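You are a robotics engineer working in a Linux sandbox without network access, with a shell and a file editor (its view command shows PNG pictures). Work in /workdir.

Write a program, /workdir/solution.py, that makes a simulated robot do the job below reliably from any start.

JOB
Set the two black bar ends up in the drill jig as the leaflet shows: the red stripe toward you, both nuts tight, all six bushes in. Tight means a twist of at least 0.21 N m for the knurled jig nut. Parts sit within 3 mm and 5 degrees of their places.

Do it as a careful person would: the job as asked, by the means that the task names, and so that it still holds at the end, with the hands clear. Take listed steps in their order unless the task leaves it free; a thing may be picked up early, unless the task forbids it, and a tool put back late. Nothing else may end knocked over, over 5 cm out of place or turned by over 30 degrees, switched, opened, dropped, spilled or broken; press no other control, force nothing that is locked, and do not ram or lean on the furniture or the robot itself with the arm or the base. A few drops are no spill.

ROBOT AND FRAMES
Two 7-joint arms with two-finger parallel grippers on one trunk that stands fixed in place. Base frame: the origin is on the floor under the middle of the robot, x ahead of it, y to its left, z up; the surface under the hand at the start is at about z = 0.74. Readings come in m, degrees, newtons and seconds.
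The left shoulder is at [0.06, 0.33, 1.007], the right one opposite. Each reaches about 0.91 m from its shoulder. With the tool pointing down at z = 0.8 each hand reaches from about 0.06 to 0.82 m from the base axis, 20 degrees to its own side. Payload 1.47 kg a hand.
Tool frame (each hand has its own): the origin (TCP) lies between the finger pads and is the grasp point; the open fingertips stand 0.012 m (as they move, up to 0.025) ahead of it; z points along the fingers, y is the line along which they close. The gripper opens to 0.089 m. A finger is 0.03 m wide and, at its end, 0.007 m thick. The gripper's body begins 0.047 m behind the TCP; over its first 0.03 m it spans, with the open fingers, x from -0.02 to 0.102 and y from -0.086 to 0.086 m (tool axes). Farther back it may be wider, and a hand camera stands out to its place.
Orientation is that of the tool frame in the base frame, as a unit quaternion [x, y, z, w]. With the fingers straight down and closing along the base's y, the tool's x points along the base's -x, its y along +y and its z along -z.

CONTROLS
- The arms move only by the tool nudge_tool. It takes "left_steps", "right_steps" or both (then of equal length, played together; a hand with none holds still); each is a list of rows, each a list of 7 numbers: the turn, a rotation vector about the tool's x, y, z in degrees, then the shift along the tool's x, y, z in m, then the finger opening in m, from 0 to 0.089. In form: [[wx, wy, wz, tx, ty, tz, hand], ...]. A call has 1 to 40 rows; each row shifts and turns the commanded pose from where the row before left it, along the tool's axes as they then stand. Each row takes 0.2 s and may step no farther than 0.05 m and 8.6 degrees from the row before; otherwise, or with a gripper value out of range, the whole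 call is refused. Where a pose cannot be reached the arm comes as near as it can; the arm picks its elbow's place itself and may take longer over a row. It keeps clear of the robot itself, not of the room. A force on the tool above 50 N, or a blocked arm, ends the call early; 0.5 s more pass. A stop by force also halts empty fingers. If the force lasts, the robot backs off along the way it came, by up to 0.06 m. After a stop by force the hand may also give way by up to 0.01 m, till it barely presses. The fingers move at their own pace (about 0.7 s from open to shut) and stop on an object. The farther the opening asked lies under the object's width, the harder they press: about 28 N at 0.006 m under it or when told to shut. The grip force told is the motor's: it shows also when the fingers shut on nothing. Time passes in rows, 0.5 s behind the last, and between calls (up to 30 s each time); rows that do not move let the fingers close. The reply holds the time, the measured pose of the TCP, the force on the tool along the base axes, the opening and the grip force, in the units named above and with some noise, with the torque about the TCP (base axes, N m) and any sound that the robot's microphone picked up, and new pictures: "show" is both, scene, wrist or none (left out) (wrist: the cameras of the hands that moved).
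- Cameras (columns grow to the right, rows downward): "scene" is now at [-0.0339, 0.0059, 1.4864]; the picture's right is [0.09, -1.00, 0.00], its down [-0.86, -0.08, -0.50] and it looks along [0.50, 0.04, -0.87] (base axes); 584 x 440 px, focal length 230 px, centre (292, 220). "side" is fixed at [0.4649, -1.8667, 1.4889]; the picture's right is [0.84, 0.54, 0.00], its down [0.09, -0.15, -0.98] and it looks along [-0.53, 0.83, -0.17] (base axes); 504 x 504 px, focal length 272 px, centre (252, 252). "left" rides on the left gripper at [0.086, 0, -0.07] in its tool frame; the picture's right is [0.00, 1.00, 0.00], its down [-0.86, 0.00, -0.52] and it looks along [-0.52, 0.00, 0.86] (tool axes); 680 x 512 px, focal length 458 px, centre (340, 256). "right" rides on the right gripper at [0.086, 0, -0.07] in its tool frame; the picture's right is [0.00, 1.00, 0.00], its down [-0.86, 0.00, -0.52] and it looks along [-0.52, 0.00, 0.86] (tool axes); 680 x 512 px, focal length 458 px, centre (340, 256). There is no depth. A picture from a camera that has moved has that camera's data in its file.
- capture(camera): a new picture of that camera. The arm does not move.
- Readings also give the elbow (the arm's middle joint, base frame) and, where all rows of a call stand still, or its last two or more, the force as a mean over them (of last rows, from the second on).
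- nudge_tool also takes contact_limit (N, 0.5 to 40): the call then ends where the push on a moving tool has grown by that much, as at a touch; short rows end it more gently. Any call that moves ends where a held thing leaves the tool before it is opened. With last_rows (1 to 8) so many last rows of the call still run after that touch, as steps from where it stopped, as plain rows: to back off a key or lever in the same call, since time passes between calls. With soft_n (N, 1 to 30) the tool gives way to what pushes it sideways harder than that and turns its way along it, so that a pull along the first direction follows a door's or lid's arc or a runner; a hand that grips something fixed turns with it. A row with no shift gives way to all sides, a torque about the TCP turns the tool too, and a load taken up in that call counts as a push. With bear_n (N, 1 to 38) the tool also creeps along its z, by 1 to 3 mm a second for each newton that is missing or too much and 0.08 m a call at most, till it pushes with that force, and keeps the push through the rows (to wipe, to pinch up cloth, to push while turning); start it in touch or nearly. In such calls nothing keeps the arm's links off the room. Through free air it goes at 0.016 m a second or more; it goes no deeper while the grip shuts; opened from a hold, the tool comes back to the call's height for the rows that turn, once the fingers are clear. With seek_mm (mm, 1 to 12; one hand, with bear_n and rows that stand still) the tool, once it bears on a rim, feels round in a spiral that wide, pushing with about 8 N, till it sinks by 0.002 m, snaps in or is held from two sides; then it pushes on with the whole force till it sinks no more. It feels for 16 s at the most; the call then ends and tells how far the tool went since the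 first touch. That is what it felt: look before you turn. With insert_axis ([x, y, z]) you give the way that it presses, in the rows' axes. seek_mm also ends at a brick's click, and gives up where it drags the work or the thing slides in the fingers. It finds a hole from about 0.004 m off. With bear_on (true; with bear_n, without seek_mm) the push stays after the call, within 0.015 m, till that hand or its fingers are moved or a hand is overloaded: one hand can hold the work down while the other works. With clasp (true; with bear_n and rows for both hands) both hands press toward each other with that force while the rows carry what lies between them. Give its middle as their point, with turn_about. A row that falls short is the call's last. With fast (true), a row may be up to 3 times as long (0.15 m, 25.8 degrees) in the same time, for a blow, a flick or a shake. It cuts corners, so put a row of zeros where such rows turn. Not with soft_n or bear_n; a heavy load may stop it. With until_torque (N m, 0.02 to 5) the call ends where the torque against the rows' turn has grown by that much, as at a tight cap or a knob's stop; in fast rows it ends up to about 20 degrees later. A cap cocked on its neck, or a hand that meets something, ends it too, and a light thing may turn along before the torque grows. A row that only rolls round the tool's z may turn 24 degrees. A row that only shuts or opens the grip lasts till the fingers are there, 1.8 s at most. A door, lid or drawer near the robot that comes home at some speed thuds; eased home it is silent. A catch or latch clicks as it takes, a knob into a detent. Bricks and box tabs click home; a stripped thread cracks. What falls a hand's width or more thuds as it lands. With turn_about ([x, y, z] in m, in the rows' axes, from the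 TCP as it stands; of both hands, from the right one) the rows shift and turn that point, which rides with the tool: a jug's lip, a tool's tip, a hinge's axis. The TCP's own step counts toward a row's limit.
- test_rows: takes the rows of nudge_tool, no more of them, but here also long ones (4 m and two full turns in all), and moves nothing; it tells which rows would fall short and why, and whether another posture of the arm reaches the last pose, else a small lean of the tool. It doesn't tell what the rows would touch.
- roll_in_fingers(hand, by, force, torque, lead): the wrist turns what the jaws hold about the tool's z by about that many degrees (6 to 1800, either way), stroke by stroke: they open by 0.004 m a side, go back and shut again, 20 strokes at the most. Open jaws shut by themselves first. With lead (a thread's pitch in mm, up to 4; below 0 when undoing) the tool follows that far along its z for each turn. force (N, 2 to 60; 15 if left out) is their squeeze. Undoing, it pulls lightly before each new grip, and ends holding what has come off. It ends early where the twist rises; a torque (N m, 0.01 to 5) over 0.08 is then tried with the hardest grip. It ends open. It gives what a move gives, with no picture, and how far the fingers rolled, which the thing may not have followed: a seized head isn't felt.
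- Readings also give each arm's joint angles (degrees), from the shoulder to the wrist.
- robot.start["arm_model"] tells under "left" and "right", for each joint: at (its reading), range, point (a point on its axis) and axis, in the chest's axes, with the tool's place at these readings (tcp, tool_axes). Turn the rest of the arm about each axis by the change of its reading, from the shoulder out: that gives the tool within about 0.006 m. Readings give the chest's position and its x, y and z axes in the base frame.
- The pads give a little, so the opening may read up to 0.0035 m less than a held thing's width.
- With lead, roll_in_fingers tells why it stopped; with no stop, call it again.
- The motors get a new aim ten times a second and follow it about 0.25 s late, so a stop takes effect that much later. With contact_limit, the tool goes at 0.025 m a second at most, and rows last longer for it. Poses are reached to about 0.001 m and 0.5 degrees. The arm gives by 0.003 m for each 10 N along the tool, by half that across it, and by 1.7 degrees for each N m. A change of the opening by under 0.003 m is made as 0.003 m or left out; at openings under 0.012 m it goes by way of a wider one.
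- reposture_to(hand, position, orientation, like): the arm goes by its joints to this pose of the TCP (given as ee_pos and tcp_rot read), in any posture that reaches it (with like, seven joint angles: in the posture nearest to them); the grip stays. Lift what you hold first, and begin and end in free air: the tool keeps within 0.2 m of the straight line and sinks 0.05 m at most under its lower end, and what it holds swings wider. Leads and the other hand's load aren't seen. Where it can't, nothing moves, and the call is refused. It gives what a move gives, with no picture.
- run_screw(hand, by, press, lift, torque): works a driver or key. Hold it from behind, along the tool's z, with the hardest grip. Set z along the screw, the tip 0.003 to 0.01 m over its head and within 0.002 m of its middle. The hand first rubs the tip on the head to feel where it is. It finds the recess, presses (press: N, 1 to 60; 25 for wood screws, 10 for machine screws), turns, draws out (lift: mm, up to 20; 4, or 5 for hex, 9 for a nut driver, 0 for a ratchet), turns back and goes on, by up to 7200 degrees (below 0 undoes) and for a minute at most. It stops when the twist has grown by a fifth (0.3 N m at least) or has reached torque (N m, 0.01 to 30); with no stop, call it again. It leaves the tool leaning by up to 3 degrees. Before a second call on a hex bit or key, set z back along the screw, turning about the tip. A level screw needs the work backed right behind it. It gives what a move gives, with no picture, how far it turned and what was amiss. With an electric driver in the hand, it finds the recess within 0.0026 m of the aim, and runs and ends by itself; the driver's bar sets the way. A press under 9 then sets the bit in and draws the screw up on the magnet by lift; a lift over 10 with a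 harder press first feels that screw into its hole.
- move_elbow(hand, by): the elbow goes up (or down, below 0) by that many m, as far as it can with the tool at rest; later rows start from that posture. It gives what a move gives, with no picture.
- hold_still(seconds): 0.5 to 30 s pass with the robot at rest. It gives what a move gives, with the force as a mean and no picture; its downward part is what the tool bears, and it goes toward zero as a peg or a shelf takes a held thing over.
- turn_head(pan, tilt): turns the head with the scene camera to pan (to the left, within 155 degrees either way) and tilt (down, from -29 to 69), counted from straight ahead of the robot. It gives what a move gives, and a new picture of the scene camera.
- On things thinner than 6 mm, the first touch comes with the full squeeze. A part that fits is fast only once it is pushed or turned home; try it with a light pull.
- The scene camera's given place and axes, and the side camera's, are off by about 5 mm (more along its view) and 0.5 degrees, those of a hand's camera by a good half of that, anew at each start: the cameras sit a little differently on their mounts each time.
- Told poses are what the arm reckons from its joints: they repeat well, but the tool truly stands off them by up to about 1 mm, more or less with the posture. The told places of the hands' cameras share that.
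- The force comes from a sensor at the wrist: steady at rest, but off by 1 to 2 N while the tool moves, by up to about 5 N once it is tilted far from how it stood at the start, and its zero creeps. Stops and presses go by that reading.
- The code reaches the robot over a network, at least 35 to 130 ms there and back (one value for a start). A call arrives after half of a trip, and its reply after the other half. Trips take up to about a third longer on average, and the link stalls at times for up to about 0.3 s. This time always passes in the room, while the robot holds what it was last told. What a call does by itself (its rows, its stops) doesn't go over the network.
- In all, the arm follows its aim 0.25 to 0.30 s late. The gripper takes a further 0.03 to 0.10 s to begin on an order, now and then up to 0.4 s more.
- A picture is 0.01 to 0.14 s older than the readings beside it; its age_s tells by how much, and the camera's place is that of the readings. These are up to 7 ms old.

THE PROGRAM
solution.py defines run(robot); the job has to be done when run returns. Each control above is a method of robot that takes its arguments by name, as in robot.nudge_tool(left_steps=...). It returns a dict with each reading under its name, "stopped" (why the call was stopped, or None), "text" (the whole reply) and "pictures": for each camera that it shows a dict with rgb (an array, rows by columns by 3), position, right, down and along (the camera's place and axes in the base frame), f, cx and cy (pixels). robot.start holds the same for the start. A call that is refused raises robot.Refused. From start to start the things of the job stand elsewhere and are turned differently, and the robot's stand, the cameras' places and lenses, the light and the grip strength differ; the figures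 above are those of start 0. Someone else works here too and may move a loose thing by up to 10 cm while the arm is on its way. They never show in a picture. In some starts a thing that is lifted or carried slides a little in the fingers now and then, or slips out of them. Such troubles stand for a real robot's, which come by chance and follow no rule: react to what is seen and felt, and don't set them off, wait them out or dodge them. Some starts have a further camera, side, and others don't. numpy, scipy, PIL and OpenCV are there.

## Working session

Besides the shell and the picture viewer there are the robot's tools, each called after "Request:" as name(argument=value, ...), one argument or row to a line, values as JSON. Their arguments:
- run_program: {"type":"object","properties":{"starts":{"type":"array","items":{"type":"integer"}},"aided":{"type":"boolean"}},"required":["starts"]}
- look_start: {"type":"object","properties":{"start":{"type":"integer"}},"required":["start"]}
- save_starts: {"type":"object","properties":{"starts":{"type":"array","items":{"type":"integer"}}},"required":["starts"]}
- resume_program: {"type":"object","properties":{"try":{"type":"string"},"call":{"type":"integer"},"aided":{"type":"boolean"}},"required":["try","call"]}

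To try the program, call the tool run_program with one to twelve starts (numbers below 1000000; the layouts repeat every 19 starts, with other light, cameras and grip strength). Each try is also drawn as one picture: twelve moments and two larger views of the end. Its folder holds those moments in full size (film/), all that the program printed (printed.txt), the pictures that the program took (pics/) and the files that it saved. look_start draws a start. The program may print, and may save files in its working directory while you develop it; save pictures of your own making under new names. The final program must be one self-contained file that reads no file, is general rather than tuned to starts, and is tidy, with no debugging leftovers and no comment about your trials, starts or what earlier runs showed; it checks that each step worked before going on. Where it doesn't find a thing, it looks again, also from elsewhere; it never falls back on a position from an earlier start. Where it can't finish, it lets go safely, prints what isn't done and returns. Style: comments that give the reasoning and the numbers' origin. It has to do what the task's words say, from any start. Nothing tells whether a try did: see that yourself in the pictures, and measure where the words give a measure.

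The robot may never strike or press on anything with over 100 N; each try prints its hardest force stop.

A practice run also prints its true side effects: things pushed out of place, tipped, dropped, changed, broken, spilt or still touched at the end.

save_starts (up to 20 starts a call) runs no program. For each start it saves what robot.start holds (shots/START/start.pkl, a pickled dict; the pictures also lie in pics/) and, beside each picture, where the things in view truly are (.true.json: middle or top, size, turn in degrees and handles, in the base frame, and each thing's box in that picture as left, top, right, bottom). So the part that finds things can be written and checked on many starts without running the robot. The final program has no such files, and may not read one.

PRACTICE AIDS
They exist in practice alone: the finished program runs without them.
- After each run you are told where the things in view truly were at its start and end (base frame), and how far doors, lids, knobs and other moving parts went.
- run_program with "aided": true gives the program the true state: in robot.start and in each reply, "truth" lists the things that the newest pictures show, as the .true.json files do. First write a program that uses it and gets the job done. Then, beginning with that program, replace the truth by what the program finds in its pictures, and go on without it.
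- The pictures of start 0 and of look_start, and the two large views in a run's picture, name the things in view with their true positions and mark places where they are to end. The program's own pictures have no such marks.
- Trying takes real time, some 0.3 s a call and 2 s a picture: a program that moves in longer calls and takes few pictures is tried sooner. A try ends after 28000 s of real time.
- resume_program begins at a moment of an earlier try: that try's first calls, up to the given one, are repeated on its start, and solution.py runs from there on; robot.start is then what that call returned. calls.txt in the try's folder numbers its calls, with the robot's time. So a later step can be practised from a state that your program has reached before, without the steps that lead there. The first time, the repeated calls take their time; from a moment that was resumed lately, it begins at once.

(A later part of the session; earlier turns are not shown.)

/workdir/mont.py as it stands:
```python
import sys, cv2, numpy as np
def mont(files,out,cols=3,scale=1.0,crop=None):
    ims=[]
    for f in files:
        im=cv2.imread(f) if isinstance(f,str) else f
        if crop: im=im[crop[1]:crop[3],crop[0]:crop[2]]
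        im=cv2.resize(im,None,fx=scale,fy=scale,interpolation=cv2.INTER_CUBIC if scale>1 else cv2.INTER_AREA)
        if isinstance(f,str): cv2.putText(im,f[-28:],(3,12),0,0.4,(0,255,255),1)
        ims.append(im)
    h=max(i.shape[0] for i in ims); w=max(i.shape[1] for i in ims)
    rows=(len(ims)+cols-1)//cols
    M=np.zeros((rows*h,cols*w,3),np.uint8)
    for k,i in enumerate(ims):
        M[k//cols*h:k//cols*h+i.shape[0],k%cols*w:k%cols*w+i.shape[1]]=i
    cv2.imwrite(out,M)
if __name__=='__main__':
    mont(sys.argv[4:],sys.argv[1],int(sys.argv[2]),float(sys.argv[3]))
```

Request:
run_program(
  starts=[106,107,108,109,110,111,112,113,114,115,116,117],
)

```text
start 106: the program ran to its end; ended at 1578 s after 680 calls; force stops 0; side effects: none; picture: runs/037_start106/film.png
truly, at the start (base frame, m): jig bridge plate middle [0.421, 0.103, 0.746], turned -93.0 degrees; jig saddle middle [0.537, 0.213, 0.754], turned 46.0 degrees; black bar end middle [0.486, 0.318, 0.763], turned 164.0 degrees; jig sleeve middle [0.648, 0.199, 0.757], turned -133.0 degrees; large drill bush middle [0.337, 0.121, 0.762], turned -90.0 degrees; middle drill bush middle [0.337, 0.161, 0.762], turned -90.0 degrees; jig spigot middle [0.338, -0.049, 0.77], turned -90.0 degrees; jig saddle middle [0.68, 0.089, 0.754], turned -119.0 degrees; black bar end middle [0.521, -0.222, 0.763], turned -177.0 degrees; jig sleeve middle [0.665, -0.018, 0.757], turned -149.0 degrees; thick washer middle [0.338, -0.104, 0.772], turned -90.0 degrees; large drill bush middle [0.337, 0.081, 0.762], turned -90.0 degrees; middle drill bush middle [0.337, 0.041, 0.762], turned -90.0 degrees; small drill bush middle [0.337, 0.001, 0.762], turned -90.0 degrees; knurled jig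 nut middle [0.526, -0.094, 0.748], turned 112.0 degrees; knurled jig nut middle [0.409, -0.158, 0.748], turned -96.0 degrees
truly, at the end (base frame, m): jig bridge plate middle [0.572, 0.06, 0.801], turned -90.0 degrees; jig spigot middle [0.52, 0.095, 0.768], turned -135.0 degrees; jig saddle middle [0.572, 0.095, 0.766], turned 90.0 degrees; black bar end middle [0.576, 0.095, 0.794], turned 0.0 degrees; jig sleeve middle [0.572, 0.142, 0.777], turned -165.0 degrees; thick washer middle [0.572, 0.142, 0.809], turned -104.0 degrees; large drill bush middle [0.554, 0.095, 0.807], turned -135.0 degrees; middle drill bush middle [0.572, 0.095, 0.807], turned -135.0 degrees; small drill bush middle [0.59, 0.095, 0.807], turned -45.0 degrees; jig spigot middle [0.52, 0.025, 0.768], turned -58.0 degrees; jig saddle middle [0.572, 0.025, 0.766], turned -90.0 degrees; black bar end middle [0.575, 0.025, 0.794], turned 0.0 degrees; jig sleeve middle [0.572, -0.022, 0.777], turned -145.0 degrees; thick washer middle [0.572, -0.022, 0.809], turned -73.0 degrees; large drill bush middle [0.554, 0.025, 0.807], turned -120.0 degrees; middle drill bush middle [0.572, 0.025, 0.807], turned -45.0 degrees
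Trying to put in the right large bush: the large bush has left the fingers.
Trying to put in the right large bush: the large bush isn't where it was.
Trying to put in the right large bush: the large bush was set down where it may topple.
Trying to put in the right large bush: the large bush isn't where it was.

start 107: the program ran to its end; ended at 1293 s after 543 calls; force stops 0; side effects: none; picture: runs/037_start107/film.png
truly, at the start (base frame, m): jig bridge plate middle [0.379, 0.159, 0.746], turned -96.0 degrees; jig saddle middle [0.443, 0.308, 0.754], turned -89.0 degrees; black bar end middle [0.393, 0.447, 0.763], turned -113.0 degrees; jig sleeve middle [0.602, 0.155, 0.757], turned -104.0 degrees; jig saddle middle [0.509, 0.002, 0.754], turned -42.0 degrees; black bar end middle [0.539, -0.077, 0.763], turned 164.0 degrees; jig sleeve middle [0.614, 0.079, 0.757], turned -156.0 degrees; knurled jig nut middle [0.577, 0.339, 0.748], turned -176.0 degrees; knurled jig nut middle [0.382, 0.02, 0.748], turned 79.0 degrees; wooden spindle middle [0.39, -0.19, 0.776], turned -90.0 degrees; stripped bar end middle [0.536, -0.184, 0.761], turned -180.0 degrees; wooden spindle middle [0.39, -0.255, 0.776], turned -90.0 degrees; jig parts block middle [0.299, 0.183, 0.757], turned -91.0 degrees; stripped bar end middle [0.536, -0.25, 0.761], turned -180.0 degrees; jig leaflet middle [0.787, 0.076, 0.873], turned -86.0 degrees
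truly, at the end (base frame, m): jig bridge plate middle [0.522, 0.16, 0.801], turned -90.0 degrees; jig spigot middle [0.47, 0.195, 0.768], turned -165.0 degrees; jig saddle middle [0.522, 0.195, 0.766], turned -90.0 degrees; black bar end middle [0.526, 0.195, 0.794], turned 0.0 degrees; jig sleeve middle [0.522, 0.242, 0.777], turned -17.0 degrees; thick washer middle [0.522, 0.242, 0.809], turned -105.0 degrees; large drill bush middle [0.504, 0.195, 0.807], turned -135.0 degrees; middle drill bush middle [0.522, 0.195, 0.807], turned 150.0 degrees; small drill bush middle [0.54, 0.195, 0.807], turned -135.0 degrees; jig spigot middle [0.47, 0.125, 0.768], turned -60.0 degrees; jig saddle middle [0.522, 0.125, 0.766], turned -90.0 degrees; black bar end middle [0.526, 0.125, 0.794], turned 0.0 degrees; jig sleeve middle [0.522, 0.078, 0.777], turned -153.0 degrees; thick washer middle [0.522, 0.079, 0.809], turned -75.0 degrees; large drill bush middle [0.504, 0.125, 0.807], turned -135.0 degrees; middle drill bush middle [0.522, 0.125, 0.807], turned -135.0 degrees
Trying to put in the left bar end: the sleeve isn't where it was.

start 108: the program ran to its end; ended at 1209 s after 528 calls; force stops 0; side effects: none; picture: runs/037_start108/film.png
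truly, at the start (base frame, m): jig bridge plate middle [0.396, -0.009, 0.746], turned -82.0 degrees; jig spigot middle [0.31, 0.219, 0.77], turned -95.0 degrees; jig saddle middle [0.454, 0.206, 0.754], turned 171.0 degrees; black bar end middle [0.465, 0.327, 0.763], turned -121.0 degrees; jig sleeve middle [0.552, 0.262, 0.757], turned -85.0 degrees; thick washer middle [0.315, 0.274, 0.772], turned -95.0 degrees; jig spigot middle [0.287, -0.08, 0.77], turned -95.0 degrees; jig saddle middle [0.613, -0.082, 0.754], turned 131.0 degrees; black bar end middle [0.459, -0.203, 0.763], turned 14.0 degrees; jig sleeve middle [0.629, -0.197, 0.757], turned 108.0 degrees; thick washer middle [0.282, -0.135, 0.772], turned -95.0 degrees; large drill bush middle [0.297, 0.05, 0.762], turned -95.0 degrees; knurled jig nut middle [0.623, 0.074, 0.748], turned -29.0 degrees; knurled jig nut middle [0.503, -0.106, 0.748], turned 42.0 degrees; wooden spindle middle [0.39, -0.29, 0.776], turned -90.0 degrees; stripped bar end middle [0.536, -0.284, 0.761], turned -180.0 degrees
truly, at the end (base frame, m): jig bridge plate middle [0.522, 0.06, 0.801], turned -90.0 degrees; jig spigot middle [0.47, 0.095, 0.768], turned -135.0 degrees; jig saddle middle [0.522, 0.095, 0.766], turned 90.0 degrees; black bar end middle [0.526, 0.095, 0.794], turned 0.0 degrees; thick washer middle [0.522, 0.143, 0.809], turned -106.0 degrees; large drill bush middle [0.505, 0.095, 0.807], turned -135.0 degrees; middle drill bush middle [0.523, 0.095, 0.807], turned -135.0 degrees; small drill bush middle [0.541, 0.095, 0.807], turned -135.0 degrees; jig spigot middle [0.47, 0.025, 0.768], turned -75.0 degrees; jig saddle middle [0.522, 0.025, 0.766], turned 90.0 degrees; black bar end middle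 [0.525, 0.025, 0.794], turned 0.0 degrees; jig sleeve middle [0.521, -0.022, 0.777], turned 126.0 degrees; thick washer middle [0.522, -0.022, 0.809], turned -89.0 degrees; large drill bush middle [0.505, 0.025, 0.807], turned -45.0 degrees; middle drill bush middle [0.523, 0.025, 0.807], turned -44.0 degrees; small drill bush middle [0.54, 0.025, 0.807], turned -45.0 degrees

start 109: the program ran to its end; ended at 1655 s after 661 calls; force stops 0; side effects: none; picture: runs/037_start109/film.png
truly, at the start (base frame, m): jig bridge plate middle [0.338, 0.189, 0.746], turned 83.0 degrees; jig spigot middle [0.242, 0.284, 0.77], turned -90.0 degrees; jig saddle middle [0.566, 0.196, 0.754], turned -85.0 degrees; black bar end middle [0.461, 0.391, 0.763], turned -8.0 degrees; jig sleeve middle [0.565, 0.329, 0.757], turned -24.0 degrees; thick washer middle [0.242, 0.339, 0.772], turned -90.0 degrees; jig spigot middle [0.243, -0.016, 0.77], turned -90.0 degrees; jig saddle middle [0.371, 0.019, 0.754], turned 21.0 degrees; black bar end middle [0.496, -0.062, 0.763], turned 7.0 degrees; jig sleeve middle [0.391, 0.331, 0.757], turned 2.0 degrees; thick washer middle [0.244, -0.071, 0.772], turned -90.0 degrees; knurled jig nut middle [0.579, 0.124, 0.748], turned -24.0 degrees; stripped bar end middle [0.486, -0.184, 0.761], turned -180.0 degrees; wooden spindle middle [0.34, -0.19, 0.776], turned -90.0 degrees; jig parts block middle [0.243, 0.134, 0.757], turned -90.0 degrees; stripped bar end middle [0.486, -0.25, 0.761], turned -180.0 degrees
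truly, at the end (base frame, m): jig bridge plate middle [0.472, 0.161, 0.801], turned -90.0 degrees; jig spigot middle [0.42, 0.195, 0.768], turned -105.0 degrees; jig saddle middle [0.472, 0.195, 0.766], turned -90.0 degrees; black bar end middle [0.476, 0.195, 0.794], turned 0.0 degrees; jig sleeve middle [0.472, 0.078, 0.777], turned -36.0 degrees; thick washer middle [0.472, 0.242, 0.809], turned -90.0 degrees; large drill bush middle [0.455, 0.195, 0.807], turned -135.0 degrees; middle drill bush middle [0.473, 0.195, 0.807], turned -45.0 degrees; small drill bush middle [0.49, 0.196, 0.807], turned -137.0 degrees; jig spigot middle [0.42, 0.125, 0.768], turned -106.0 degrees; jig saddle middle [0.472, 0.125, 0.766], turned 90.0 degrees; black bar end middle [0.476, 0.125, 0.794], turned 0.0 degrees; thick washer middle [0.471, 0.078, 0.809], turned -60.0 degrees; large drill bush middle [0.455, 0.125, 0.807], turned -45.0 degrees; middle drill bush middle [0.473, 0.126, 0.807], turned -45.0 degrees; small drill bush middle [0.491, 0.126, 0.807], turned -46.0 degrees
Trying to put in the left bar end: the bar end isn't where it was.
Trying to put in the left bar end: the left arm finds no clear way to [0.409 0.446 0.91 ].

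start 110: the program ran to its end; ended at 4080 s after 1420 calls; force stops 0; side effects: none; picture: runs/037_start110/film.png
truly, at the start (base frame, m): jig bridge plate middle [0.447, 0.073, 0.746], turned -91.0 degrees; jig spigot middle [0.349, 0.244, 0.77], turned -92.0 degrees; jig saddle middle [0.53, 0.268, 0.754], turned 102.0 degrees; black bar end middle [0.552, 0.347, 0.763], turned -170.0 degrees; jig sleeve middle [0.687, 0.128, 0.757], turned -57.0 degrees; thick washer middle [0.351, 0.299, 0.772], turned -92.0 degrees; large drill bush middle [0.346, 0.114, 0.762], turned -92.0 degrees; middle drill bush middle [0.347, 0.154, 0.762], turned -92.0 degrees; small drill bush middle [0.348, 0.194, 0.762], turned -92.0 degrees; jig spigot middle [0.341, -0.056, 0.77], turned -92.0 degrees; jig saddle middle [0.379, -0.222, 0.754], turned -2.0 degrees; black bar end middle [0.476, -0.152, 0.763], turned 7.0 degrees; jig sleeve middle [0.443, -0.096, 0.757], turned 27.0 degrees; thick washer middle [0.339, -0.111, 0.772], turned -92.0 degrees; large drill bush middle [0.344, 0.074, 0.762], turned -92.0 degrees; middle drill bush middle [0.343, 0.034, 0.762], turned -92.0 degrees
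truly, at the end (base frame, m): jig bridge plate middle [0.572, 0.06, 0.801], turned -90.0 degrees; jig spigot middle [0.52, 0.095, 0.768], turned 121.0 degrees; jig saddle middle [0.572, 0.095, 0.766], turned 90.0 degrees; black bar end middle [0.576, 0.095, 0.794], turned 0.0 degrees; jig sleeve middle [0.572, 0.142, 0.777], turned -5.0 degrees; thick washer middle [0.572, 0.142, 0.809], turned -134.0 degrees; large drill bush middle [0.346, 0.114, 0.762], turned -92.0 degrees; middle drill bush middle [0.572, 0.095, 0.807], turned -45.0 degrees; small drill bush middle [0.59, 0.095, 0.807], turned -135.0 degrees; jig spigot middle [0.52, 0.025, 0.768], turned 41.0 degrees; jig saddle middle [0.572, 0.025, 0.766], turned 90.0 degrees; black bar end middle [0.575, 0.025, 0.794], turned 0.0 degrees; jig sleeve middle [0.572, -0.022, 0.777], turned 57.0 degrees; thick washer middle [0.572, -0.022, 0.809], turned -74.0 degrees; large drill bush middle [0.345, 0.074, 0.762], turned -92.0 degrees; middle drill bush middle [0.428, 0.007, 0.751], turned -55.0 degrees
Trying to put in the right spigot: the spigot isn't to be seen in its place.
Trying to put in the bridge plate: none is to be seen.
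Trying to put in the bridge plate: none is to be seen.
Trying to put in the right middle bush: the middle bush has left the fingers.
Trying to put in the right middle bush: the middle bush was hemmed in, and has been dragged out.
Trying to put in the right middle bush: none is to be seen.
Trying to put in the right middle bush: none is to be seen.
Trying to put in the right middle bush: no hand can take the middle bush.
Trying to put in the right middle bush: none is to be seen.
Trying to put in the right middle bush: none is to be seen.
Trying to put in the right middle bush: none is to be seen.
Trying to put in the right middle bush: none is to be seen.
Trying to put in the right middle bush: none is to be seen.
Trying to put in the right middle bush: no hand can take the middle bush.
Trying to put in the right middle bush: no hand can take the middle bush.
Trying to put in the right middle bush: none is to be seen.
Trying to put in the right middle bush: no hand can take the middle bush.
Trying to put in the right middle bush: none is to be seen.
Giving up, since there is no way to put in the right middle bush.  Not done: put in the right middle bush; put in the left large bush; put in the right large bush.

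start 111: the program ran to its end; ended at 1239 s after 546 calls; force stops 0; side effects: none; picture: runs/037_start111/film.png
truly, at the start (base frame, m): jig bridge plate middle [0.434, 0.045, 0.746], turned 84.0 degrees; jig spigot middle [0.353, 0.254, 0.77], turned -90.0 degrees; jig saddle middle [0.482, 0.403, 0.754], turned 10.0 degrees; black bar end middle [0.507, 0.249, 0.763], turned 163.0 degrees; jig sleeve middle [0.71, 0.251, 0.757], turned -109.0 degrees; thick washer middle [0.353, 0.309, 0.772], turned -90.0 degrees; large drill bush middle [0.354, 0.124, 0.762], turned -90.0 degrees; middle drill bush middle [0.354, 0.164, 0.762], turned -90.0 degrees; small drill bush middle [0.353, 0.204, 0.762], turned -90.0 degrees; jig spigot middle [0.355, -0.046, 0.77], turned -90.0 degrees; jig saddle middle [0.662, 0.162, 0.754], turned 180.0 degrees; black bar end middle [0.537, -0.128, 0.763], turned -2.0 degrees; jig sleeve middle [0.389, -0.212, 0.757], turned -103.0 degrees; thick washer middle [0.356, -0.101, 0.772], turned -90.0 degrees; large drill bush middle [0.354, 0.084, 0.762], turned -90.0 degrees; middle drill bush middle [0.355, 0.044, 0.762], turned -90.0 degrees
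truly, at the end (base frame, m): jig bridge plate middle [0.571, 0.06, 0.801], turned -90.0 degrees; jig spigot middle [0.52, 0.095, 0.768], turned -165.0 degrees; jig saddle middle [0.572, 0.095, 0.766], turned -90.0 degrees; black bar end middle [0.576, 0.095, 0.794], turned 0.0 degrees; thick washer middle [0.572, 0.143, 0.809], turned -103.0 degrees; large drill bush middle [0.553, 0.095, 0.807], turned -135.0 degrees; middle drill bush middle [0.571, 0.095, 0.807], turned -45.0 degrees; small drill bush middle [0.589, 0.095, 0.807], turned -135.0 degrees; jig spigot middle [0.52, 0.025, 0.768], turned -59.0 degrees; jig saddle middle [0.572, 0.025, 0.766], turned -90.0 degrees; black bar end middle [0.576, 0.025, 0.794], turned 0.0 degrees; jig sleeve middle [0.572, -0.021, 0.777], turned -54.0 degrees; thick washer middle [0.572, -0.022, 0.809], turned -76.0 degrees; large drill bush middle [0.554, 0.024, 0.807], turned -135.0 degrees; middle drill bush middle [0.572, 0.025, 0.807], turned -135.0 degrees; small drill bush middle [0.59, 0.025, 0.807], turned -135.0 degrees
Trying to put in the bridge plate: the bridge plate isn't where it was.

start 112: the program ran to its end; ended at 1231 s after 540 calls; force stops 0; side effects: none; picture: runs/037_start112/film.png
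truly, at the start (base frame, m): jig bridge plate middle [0.364, 0.149, 0.746], turned -90.0 degrees; jig spigot middle [0.297, 0.231, 0.77], turned -92.0 degrees; jig saddle middle [0.386, 0.383, 0.754], turned -159.0 degrees; black bar end middle [0.561, 0.344, 0.763], turned -15.0 degrees; jig sleeve middle [0.364, -0.088, 0.757], turned 162.0 degrees; thick washer middle [0.299, 0.286, 0.772], turned -92.0 degrees; large drill bush middle [0.293, 0.101, 0.762], turned -92.0 degrees; middle drill bush middle [0.294, 0.141, 0.762], turned -92.0 degrees; small drill bush middle [0.296, 0.181, 0.762], turned -92.0 degrees; jig spigot middle [0.286, -0.069, 0.77], turned -92.0 degrees; jig saddle middle [0.534, -0.007, 0.754], turned -1.0 degrees; black bar end middle [0.485, -0.072, 0.763], turned -10.0 degrees; jig sleeve middle [0.516, 0.253, 0.757], turned 87.0 degrees; thick washer middle [0.284, -0.124, 0.772], turned -92.0 degrees; large drill bush middle [0.291, 0.061, 0.762], turned -92.0 degrees; middle drill bush middle [0.29, 0.021, 0.762], turned -92.0 degrees
truly, at the end (base frame, m): jig bridge plate middle [0.522, 0.11, 0.801], turned -90.0 degrees; jig spigot middle [0.47, 0.145, 0.768], turned -135.0 degrees; jig saddle middle [0.522, 0.145, 0.766], turned 90.0 degrees; black bar end middle [0.526, 0.145, 0.794], turned 0.0 degrees; jig sleeve middle [0.522, 0.028, 0.777], turned 143.0 degrees; thick washer middle [0.522, 0.192, 0.809], turned -105.0 degrees; large drill bush middle [0.504, 0.145, 0.807], turned -135.0 degrees; middle drill bush middle [0.523, 0.145, 0.807], turned -45.0 degrees; small drill bush middle [0.541, 0.145, 0.807], turned -135.0 degrees; jig spigot middle [0.47, 0.075, 0.768], turned -59.0 degrees; jig saddle middle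 [0.522, 0.075, 0.766], turned -90.0 degrees; black bar end middle [0.526, 0.075, 0.794], turned 0.0 degrees; thick washer middle [0.522, 0.028, 0.809], turned -75.0 degrees; large drill bush middle [0.504, 0.075, 0.807], turned -45.0 degrees; middle drill bush middle [0.523, 0.075, 0.807], turned -45.0 degrees; small drill bush middle [0.541, 0.075, 0.807], turned -45.0 degrees

start 113: the program ran to its end; ended at 1219 s after 509 calls; force stops 0; side effects: none; picture: runs/037_start113/film.png
truly, at the start (base frame, m): jig bridge plate middle [0.357, 0.062, 0.746], turned -92.0 degrees; jig saddle middle [0.418, 0.422, 0.754], turned 104.0 degrees; black bar end middle [0.545, 0.411, 0.763], turned -125.0 degrees; jig sleeve middle [0.448, 0.319, 0.757], turned 129.0 degrees; jig saddle middle [0.614, -0.094, 0.754], turned -166.0 degrees; black bar end middle [0.521, -0.101, 0.763], turned 77.0 degrees; jig sleeve middle [0.435, -0.057, 0.757], turned 71.0 degrees; knurled jig nut middle [0.616, 0.118, 0.748], turned -38.0 degrees; wooden spindle middle [0.39, -0.24, 0.776], turned -90.0 degrees; stripped bar end middle [0.536, -0.234, 0.761], turned -180.0 degrees; jig parts block middle [0.288, 0.105, 0.757], turned -90.0 degrees; wooden spindle middle [0.39, -0.305, 0.776], turned -90.0 degrees
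truly, at the end (base frame, m): jig bridge plate middle [0.522, 0.109, 0.801], turned -90.0 degrees; jig spigot middle [0.47, 0.145, 0.768], turned -166.0 degrees; jig saddle middle [0.522, 0.145, 0.766], turned 90.0 degrees; black bar end middle [0.526, 0.145, 0.794], turned 0.0 degrees; large drill bush middle [0.504, 0.144, 0.807], turned -135.0 degrees; middle drill bush middle [0.522, 0.144, 0.807], turned -45.0 degrees; small drill bush middle [0.54, 0.144, 0.807], turned -135.0 degrees; jig spigot middle [0.47, 0.075, 0.768], turned -60.0 degrees; jig saddle middle [0.522, 0.075, 0.766], turned -90.0 degrees; black bar end middle [0.526, 0.075, 0.794], turned 0.0 degrees; jig sleeve middle [0.522, 0.028, 0.777], turned 97.0 degrees; thick washer middle [0.522, 0.028, 0.809], turned -86.0 degrees; large drill bush middle [0.504, 0.074, 0.807], turned -45.0 degrees; middle drill bush middle [0.522, 0.074, 0.807], turned -45.0 degrees; small drill bush middle [0.54, 0.075, 0.807], turned -45.0 degrees; knurled jig nut middle [0.522, 0.028, 0.82], turned -39.0 degrees

start 114: the program ran to its end; ended at 1268 s after 540 calls; force stops 0; side effects: none; picture: runs/037_start114/film.png
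truly, at the start (base frame, m): jig bridge plate middle [0.351, 0.14, 0.746], turned -101.0 degrees; jig spigot middle [0.245, 0.175, 0.77], turned -87.0 degrees; jig saddle middle [0.569, 0.058, 0.754], turned 132.0 degrees; black bar end middle [0.472, 0.349, 0.763], turned 163.0 degrees; jig sleeve middle [0.52, 0.27, 0.757], turned -100.0 degrees; thick washer middle [0.242, 0.23, 0.772], turned -87.0 degrees; jig spigot middle [0.26, -0.125, 0.77], turned -87.0 degrees; jig saddle middle [0.509, -0.048, 0.754], turned -167.0 degrees; black bar end middle [0.425, -0.117, 0.763], turned -3.0 degrees; jig sleeve middle [0.294, 0.277, 0.757], turned 162.0 degrees; thick washer middle [0.263, -0.179, 0.772], turned -87.0 degrees; knurled jig nut middle [0.334, 0.417, 0.748], turned -76.0 degrees; knurled jig nut middle [0.337, -0.191, 0.748], turned 20.0 degrees; jig leaflet middle [0.733, 0.137, 0.873], turned -95.0 degrees; jig parts block middle [0.252, 0.025, 0.757], turned -87.0 degrees; stripped bar end middle [0.486, -0.234, 0.761], turned -180.0 degrees
truly, at the end (base frame, m): jig bridge plate middle [0.472, 0.111, 0.801], turned -90.0 degrees; jig spigot middle [0.42, 0.145, 0.768], turned -121.0 degrees; jig saddle middle [0.472, 0.145, 0.766], turned 90.0 degrees; black bar end middle [0.476, 0.145, 0.794], turned 0.0 degrees; jig sleeve middle [0.472, 0.028, 0.777], turned -107.0 degrees; large drill bush middle [0.455, 0.145, 0.807], turned -135.0 degrees; middle drill bush middle [0.473, 0.145, 0.807], turned -45.0 degrees; small drill bush middle [0.491, 0.146, 0.807], turned -45.0 degrees; jig spigot middle [0.42, 0.075, 0.768], turned -60.0 degrees; jig saddle middle [0.472, 0.075, 0.766], turned -90.0 degrees; black bar end middle [0.476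, 0.075, 0.794], turned 0.0 degrees; thick washer middle [0.472, 0.028, 0.809], turned -74.0 degrees; large drill bush middle [0.455, 0.075, 0.807], turned -45.0 degrees; middle drill bush middle [0.473, 0.075, 0.807], turned -45.0 degrees; small drill bush middle [0.49, 0.075, 0.807], turned -45.0 degrees; knurled jig nut middle [0.472, 0.192, 0.82], turned -115.0 degrees

start 115: the program ran to its end; ended at 1305 s after 566 calls; force stops 0; side effects: none; picture: runs/037_start115/film.png
truly, at the start (base frame, m): jig bridge plate middle [0.339, 0.088, 0.746], turned -87.0 degrees; jig spigot middle [0.266, 0.274, 0.77], turned -96.0 degrees; jig saddle middle [0.571, 0.064, 0.754], turned -120.0 degrees; black bar end middle [0.491, 0.427, 0.763], turned 20.0 degrees; jig sleeve middle [0.374, 0.349, 0.757], turned 151.0 degrees; jig spigot middle [0.236, -0.025, 0.77], turned -96.0 degrees; jig saddle middle [0.331, -0.108, 0.754], turned 63.0 degrees; black bar end middle [0.478, -0.094, 0.763], turned 2.0 degrees; jig sleeve middle [0.458, -0.011, 0.757], turned -145.0 degrees; thick washer middle [0.231, -0.079, 0.772], turned -96.0 degrees; knurled jig nut middle [0.365, 0.284, 0.748], turned -74.0 degrees; knurled jig nut middle [0.302, -0.189, 0.748], turned 82.0 degrees; stripped bar end middle [0.486, -0.234, 0.761], turned -180.0 degrees; wooden spindle middle [0.34, -0.24, 0.776], turned -90.0 degrees; jig parts block middle [0.251, 0.125, 0.757], turned -96.0 degrees; jig leaflet middle [0.743, 0.167, 0.873], turned -92.0 degrees
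truly, at the end (base frame, m): jig bridge plate middle [0.472, 0.11, 0.801], turned -90.0 degrees; jig spigot middle [0.42, 0.145, 0.768], turned -165.0 degrees; jig saddle middle [0.472, 0.145, 0.766], turned -90.0 degrees; black bar end middle [0.476, 0.145, 0.794], turned 0.0 degrees; thick washer middle [0.472, 0.192, 0.809], turned -119.0 degrees; large drill bush middle [0.454, 0.145, 0.807], turned -135.0 degrees; middle drill bush middle [0.472, 0.145, 0.807], turned -45.0 degrees; small drill bush middle [0.489, 0.145, 0.807], turned -135.0 degrees; jig spigot middle [0.42, 0.075, 0.768], turned -75.0 degrees; jig saddle middle [0.472, 0.075, 0.766], turned 90.0 degrees; black bar end middle [0.476, 0.075, 0.794], turned 0.0 degrees; jig sleeve middle [0.472, 0.028, 0.777], turned -149.0 degrees; thick washer middle [0.472, 0.028, 0.809], turned -105.0 degrees; large drill bush middle [0.454, 0.075, 0.807], turned -45.0 degrees; middle drill bush middle [0.472, 0.075, 0.807], turned -45.0 degrees; small drill bush middle [0.49, 0.075, 0.807], turned -45.0 degrees
Trying to put in the right nut: the nut isn't where it was.
Trying to put in the right large bush: the large bush stands 6 mm too high.

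start 116: the program ran to its end; ended at 1228 s after 516 calls; force stops 0; side effects: none; picture: runs/037_start116/film.png
truly, at the start (base frame, m): jig bridge plate middle [0.431, 0.169, 0.746], turned -103.0 degrees; jig spigot middle [0.337, 0.363, 0.77], turned -89.0 degrees; jig saddle middle [0.441, 0.343, 0.754], turned 170.0 degrees; black bar end middle [0.607, 0.403, 0.763], turned 65.0 degrees; jig sleeve middle [0.684, 0.138, 0.757], turned -60.0 degrees; thick washer middle [0.336, 0.418, 0.772], turned -89.0 degrees; large drill bush middle [0.338, 0.233, 0.762], turned -89.0 degrees; middle drill bush middle [0.338, 0.273, 0.762], turned -89.0 degrees; small drill bush middle [0.337, 0.313, 0.762], turned -89.0 degrees; jig spigot middle [0.34, 0.063, 0.77], turned -89.0 degrees; jig saddle middle [0.607, 0.012, 0.754], turned -18.0 degrees; black bar end middle [0.541, -0.068, 0.763], turned 0.0 degrees; jig sleeve middle [0.382, -0.085, 0.757], turned -49.0 degrees; thick washer middle [0.34, 0.008, 0.772], turned -89.0 degrees; large drill bush middle [0.339, 0.193, 0.762], turned -89.0 degrees; middle drill bush middle [0.339, 0.153, 0.762], turned -89.0 degrees
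truly, at the end (base frame, m): jig bridge plate middle [0.572, 0.161, 0.801], turned -90.0 degrees; jig spigot middle [0.52, 0.195, 0.768], turned -135.0 degrees; jig saddle middle [0.572, 0.195, 0.766], turned 90.0 degrees; black bar end middle [0.576, 0.195, 0.794], turned 0.0 degrees; large drill bush middle [0.555, 0.196, 0.807], turned -134.0 degrees; middle drill bush middle [0.572, 0.196, 0.807], turned -45.0 degrees; small drill bush middle [0.591, 0.195, 0.807], turned -135.0 degrees; jig spigot middle [0.52, 0.125, 0.768], turned -74.0 degrees; jig saddle middle [0.572, 0.125, 0.766], turned -90.0 degrees; black bar end middle [0.576, 0.125, 0.794], turned 0.0 degrees; jig sleeve middle [0.572, 0.078, 0.777], turned -8.0 degrees; thick washer middle [0.572, 0.078, 0.809], turned -75.0 degrees; large drill bush middle [0.554, 0.125, 0.807], turned -44.0 degrees; middle drill bush middle [0.573, 0.126, 0.807], turned -44.0 degrees; small drill bush middle [0.591, 0.126, 0.807], turned -45.0 degrees; knurled jig nut middle [0.572, 0.078, 0.82], turned -38.0 degrees
Trying to put in the left saddle: the saddle isn't where it was.

start 117: the program ran to its end; ended at 1219 s after 511 calls; force stops 0; side effects: none; picture: runs/037_start117/film.png
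truly, at the start (base frame, m): jig bridge plate middle [0.393, 0.111, 0.746], turned -90.0 degrees; jig spigot middle [0.314, 0.248, 0.77], turned -89.0 degrees; jig saddle middle [0.508, 0.269, 0.754], turned -132.0 degrees; black bar end middle [0.429, 0.415, 0.763], turned -20.0 degrees; jig sleeve middle [0.535, -0.028, 0.757], turned 137.0 degrees; thick washer middle [0.313, 0.303, 0.772], turned -89.0 degrees; large drill bush middle [0.316, 0.118, 0.762], turned -89.0 degrees; middle drill bush middle [0.315, 0.158, 0.762], turned -89.0 degrees; small drill bush middle [0.314, 0.198, 0.762], turned -89.0 degrees; jig spigot middle [0.319, -0.052, 0.77], turned -89.0 degrees; jig saddle middle [0.614, -0.008, 0.754], turned -163.0 degrees; black bar end middle [0.542, -0.124, 0.763], turned 37.0 degrees; jig sleeve middle [0.28, -0.148, 0.757], turned 0.0 degrees; thick washer middle [0.319, -0.107, 0.772], turned -89.0 degrees; large drill bush middle [0.316, 0.078, 0.762], turned -89.0 degrees; middle drill bush middle [0.317, 0.038, 0.762], turned -89.0 degrees
truly, at the end (base frame, m): jig bridge plate middle [0.522, 0.11, 0.801], turned -90.0 degrees; jig spigot middle [0.47, 0.145, 0.768], turned -120.0 degrees; jig saddle middle [0.522, 0.145, 0.766], turned -90.0 degrees; black bar end middle [0.526, 0.145, 0.794], turned 0.0 degrees; large drill bush middle [0.504, 0.145, 0.807], turned -135.0 degrees; middle drill bush middle [0.523, 0.145, 0.807], turned -45.0 degrees; small drill bush middle [0.54, 0.145, 0.807], turned -135.0 degrees; jig spigot middle [0.47, 0.075, 0.768], turned -75.0 degrees; jig saddle middle [0.522, 0.075, 0.766], turned -90.0 degrees; black bar end middle [0.526, 0.075, 0.794], turned 0.0 degrees; jig sleeve middle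 [0.522, 0.028, 0.777], turned 37.0 degrees; thick washer middle [0.522, 0.028, 0.809], turned -75.0 degrees; large drill bush middle [0.505, 0.075, 0.807], turned -45.0 degrees; middle drill bush middle [0.523, 0.075, 0.807], turned -45.0 degrees; small drill bush middle [0.54, 0.075, 0.807], turned -45.0 degrees; knurled jig nut middle [0.522, 0.192, 0.82], turned 45.0 degrees
Trying to put in the left saddle: the saddle isn't where it was.
```

```bash
cd /workdir && cat last.py && python3 last.py 037 && ls runs/037_start110 && ls runs/037_start110/pics | wc -l && cat runs/037_start110/printed.txt | head -30
```

```text
import sys,glob,cv2
from mont import mont
ims=[]
for d in sorted(glob.glob(f'runs/{sys.argv[1]}_start*'),key=lambda d:int(d.split('start')[1])):
    f=sorted(glob.glob(d+'/pics/*.png'),key=lambda f:int(f.split('/')[-1].split('_')[0]))[-1]
    im=cv2.imread(f); im=(255*(im/255)**.7).astype('uint8'); cv2.putText(im,d[5:],(5,25),0,.8,(0,255,255),2); ims.append(im)
mont(ims,'v/a.png',4,.6)
calls.txt
film
film.png
pics
printed.txt
solution.py
896
Trying to put in the right spigot: the spigot isn't to be seen in its place.
Trying to put in the bridge plate: none is to be seen.
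Trying to put in the bridge plate: none is to be seen.
Trying to put in the right middle bush: the middle bush has left the fingers.
Trying to put in the right middle bush: the middle bush was hemmed in, and has been dragged out.
Trying to put in the right middle bush: none is to be seen.
Trying to put in the right middle bush: none is to be seen.
Trying to put in the right middle bush: no hand can take the middle bush.
Trying to put in the right middle bush: none is to be seen.
Trying to put in the right middle bush: none is to be seen.
Trying to put in the right middle bush: none is to be seen.
Trying to put in the right middle bush: none is to be seen.
Trying to put in the right middle bush: none is to be seen.
Trying to put in the right middle bush: no hand can take the middle bush.
Trying to put in the right middle bush: no hand can take the middle bush.
Trying to put in the right middle bush: none is to be seen.
Trying to put in the right middle bush: no hand can take the middle bush.
Trying to put in the right middle bush: none is to be seen.
Giving up, since there is no way to put in the right middle bush.  Not done: put in the right middle bush; put in the left large bush; put in the right large bush.
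```

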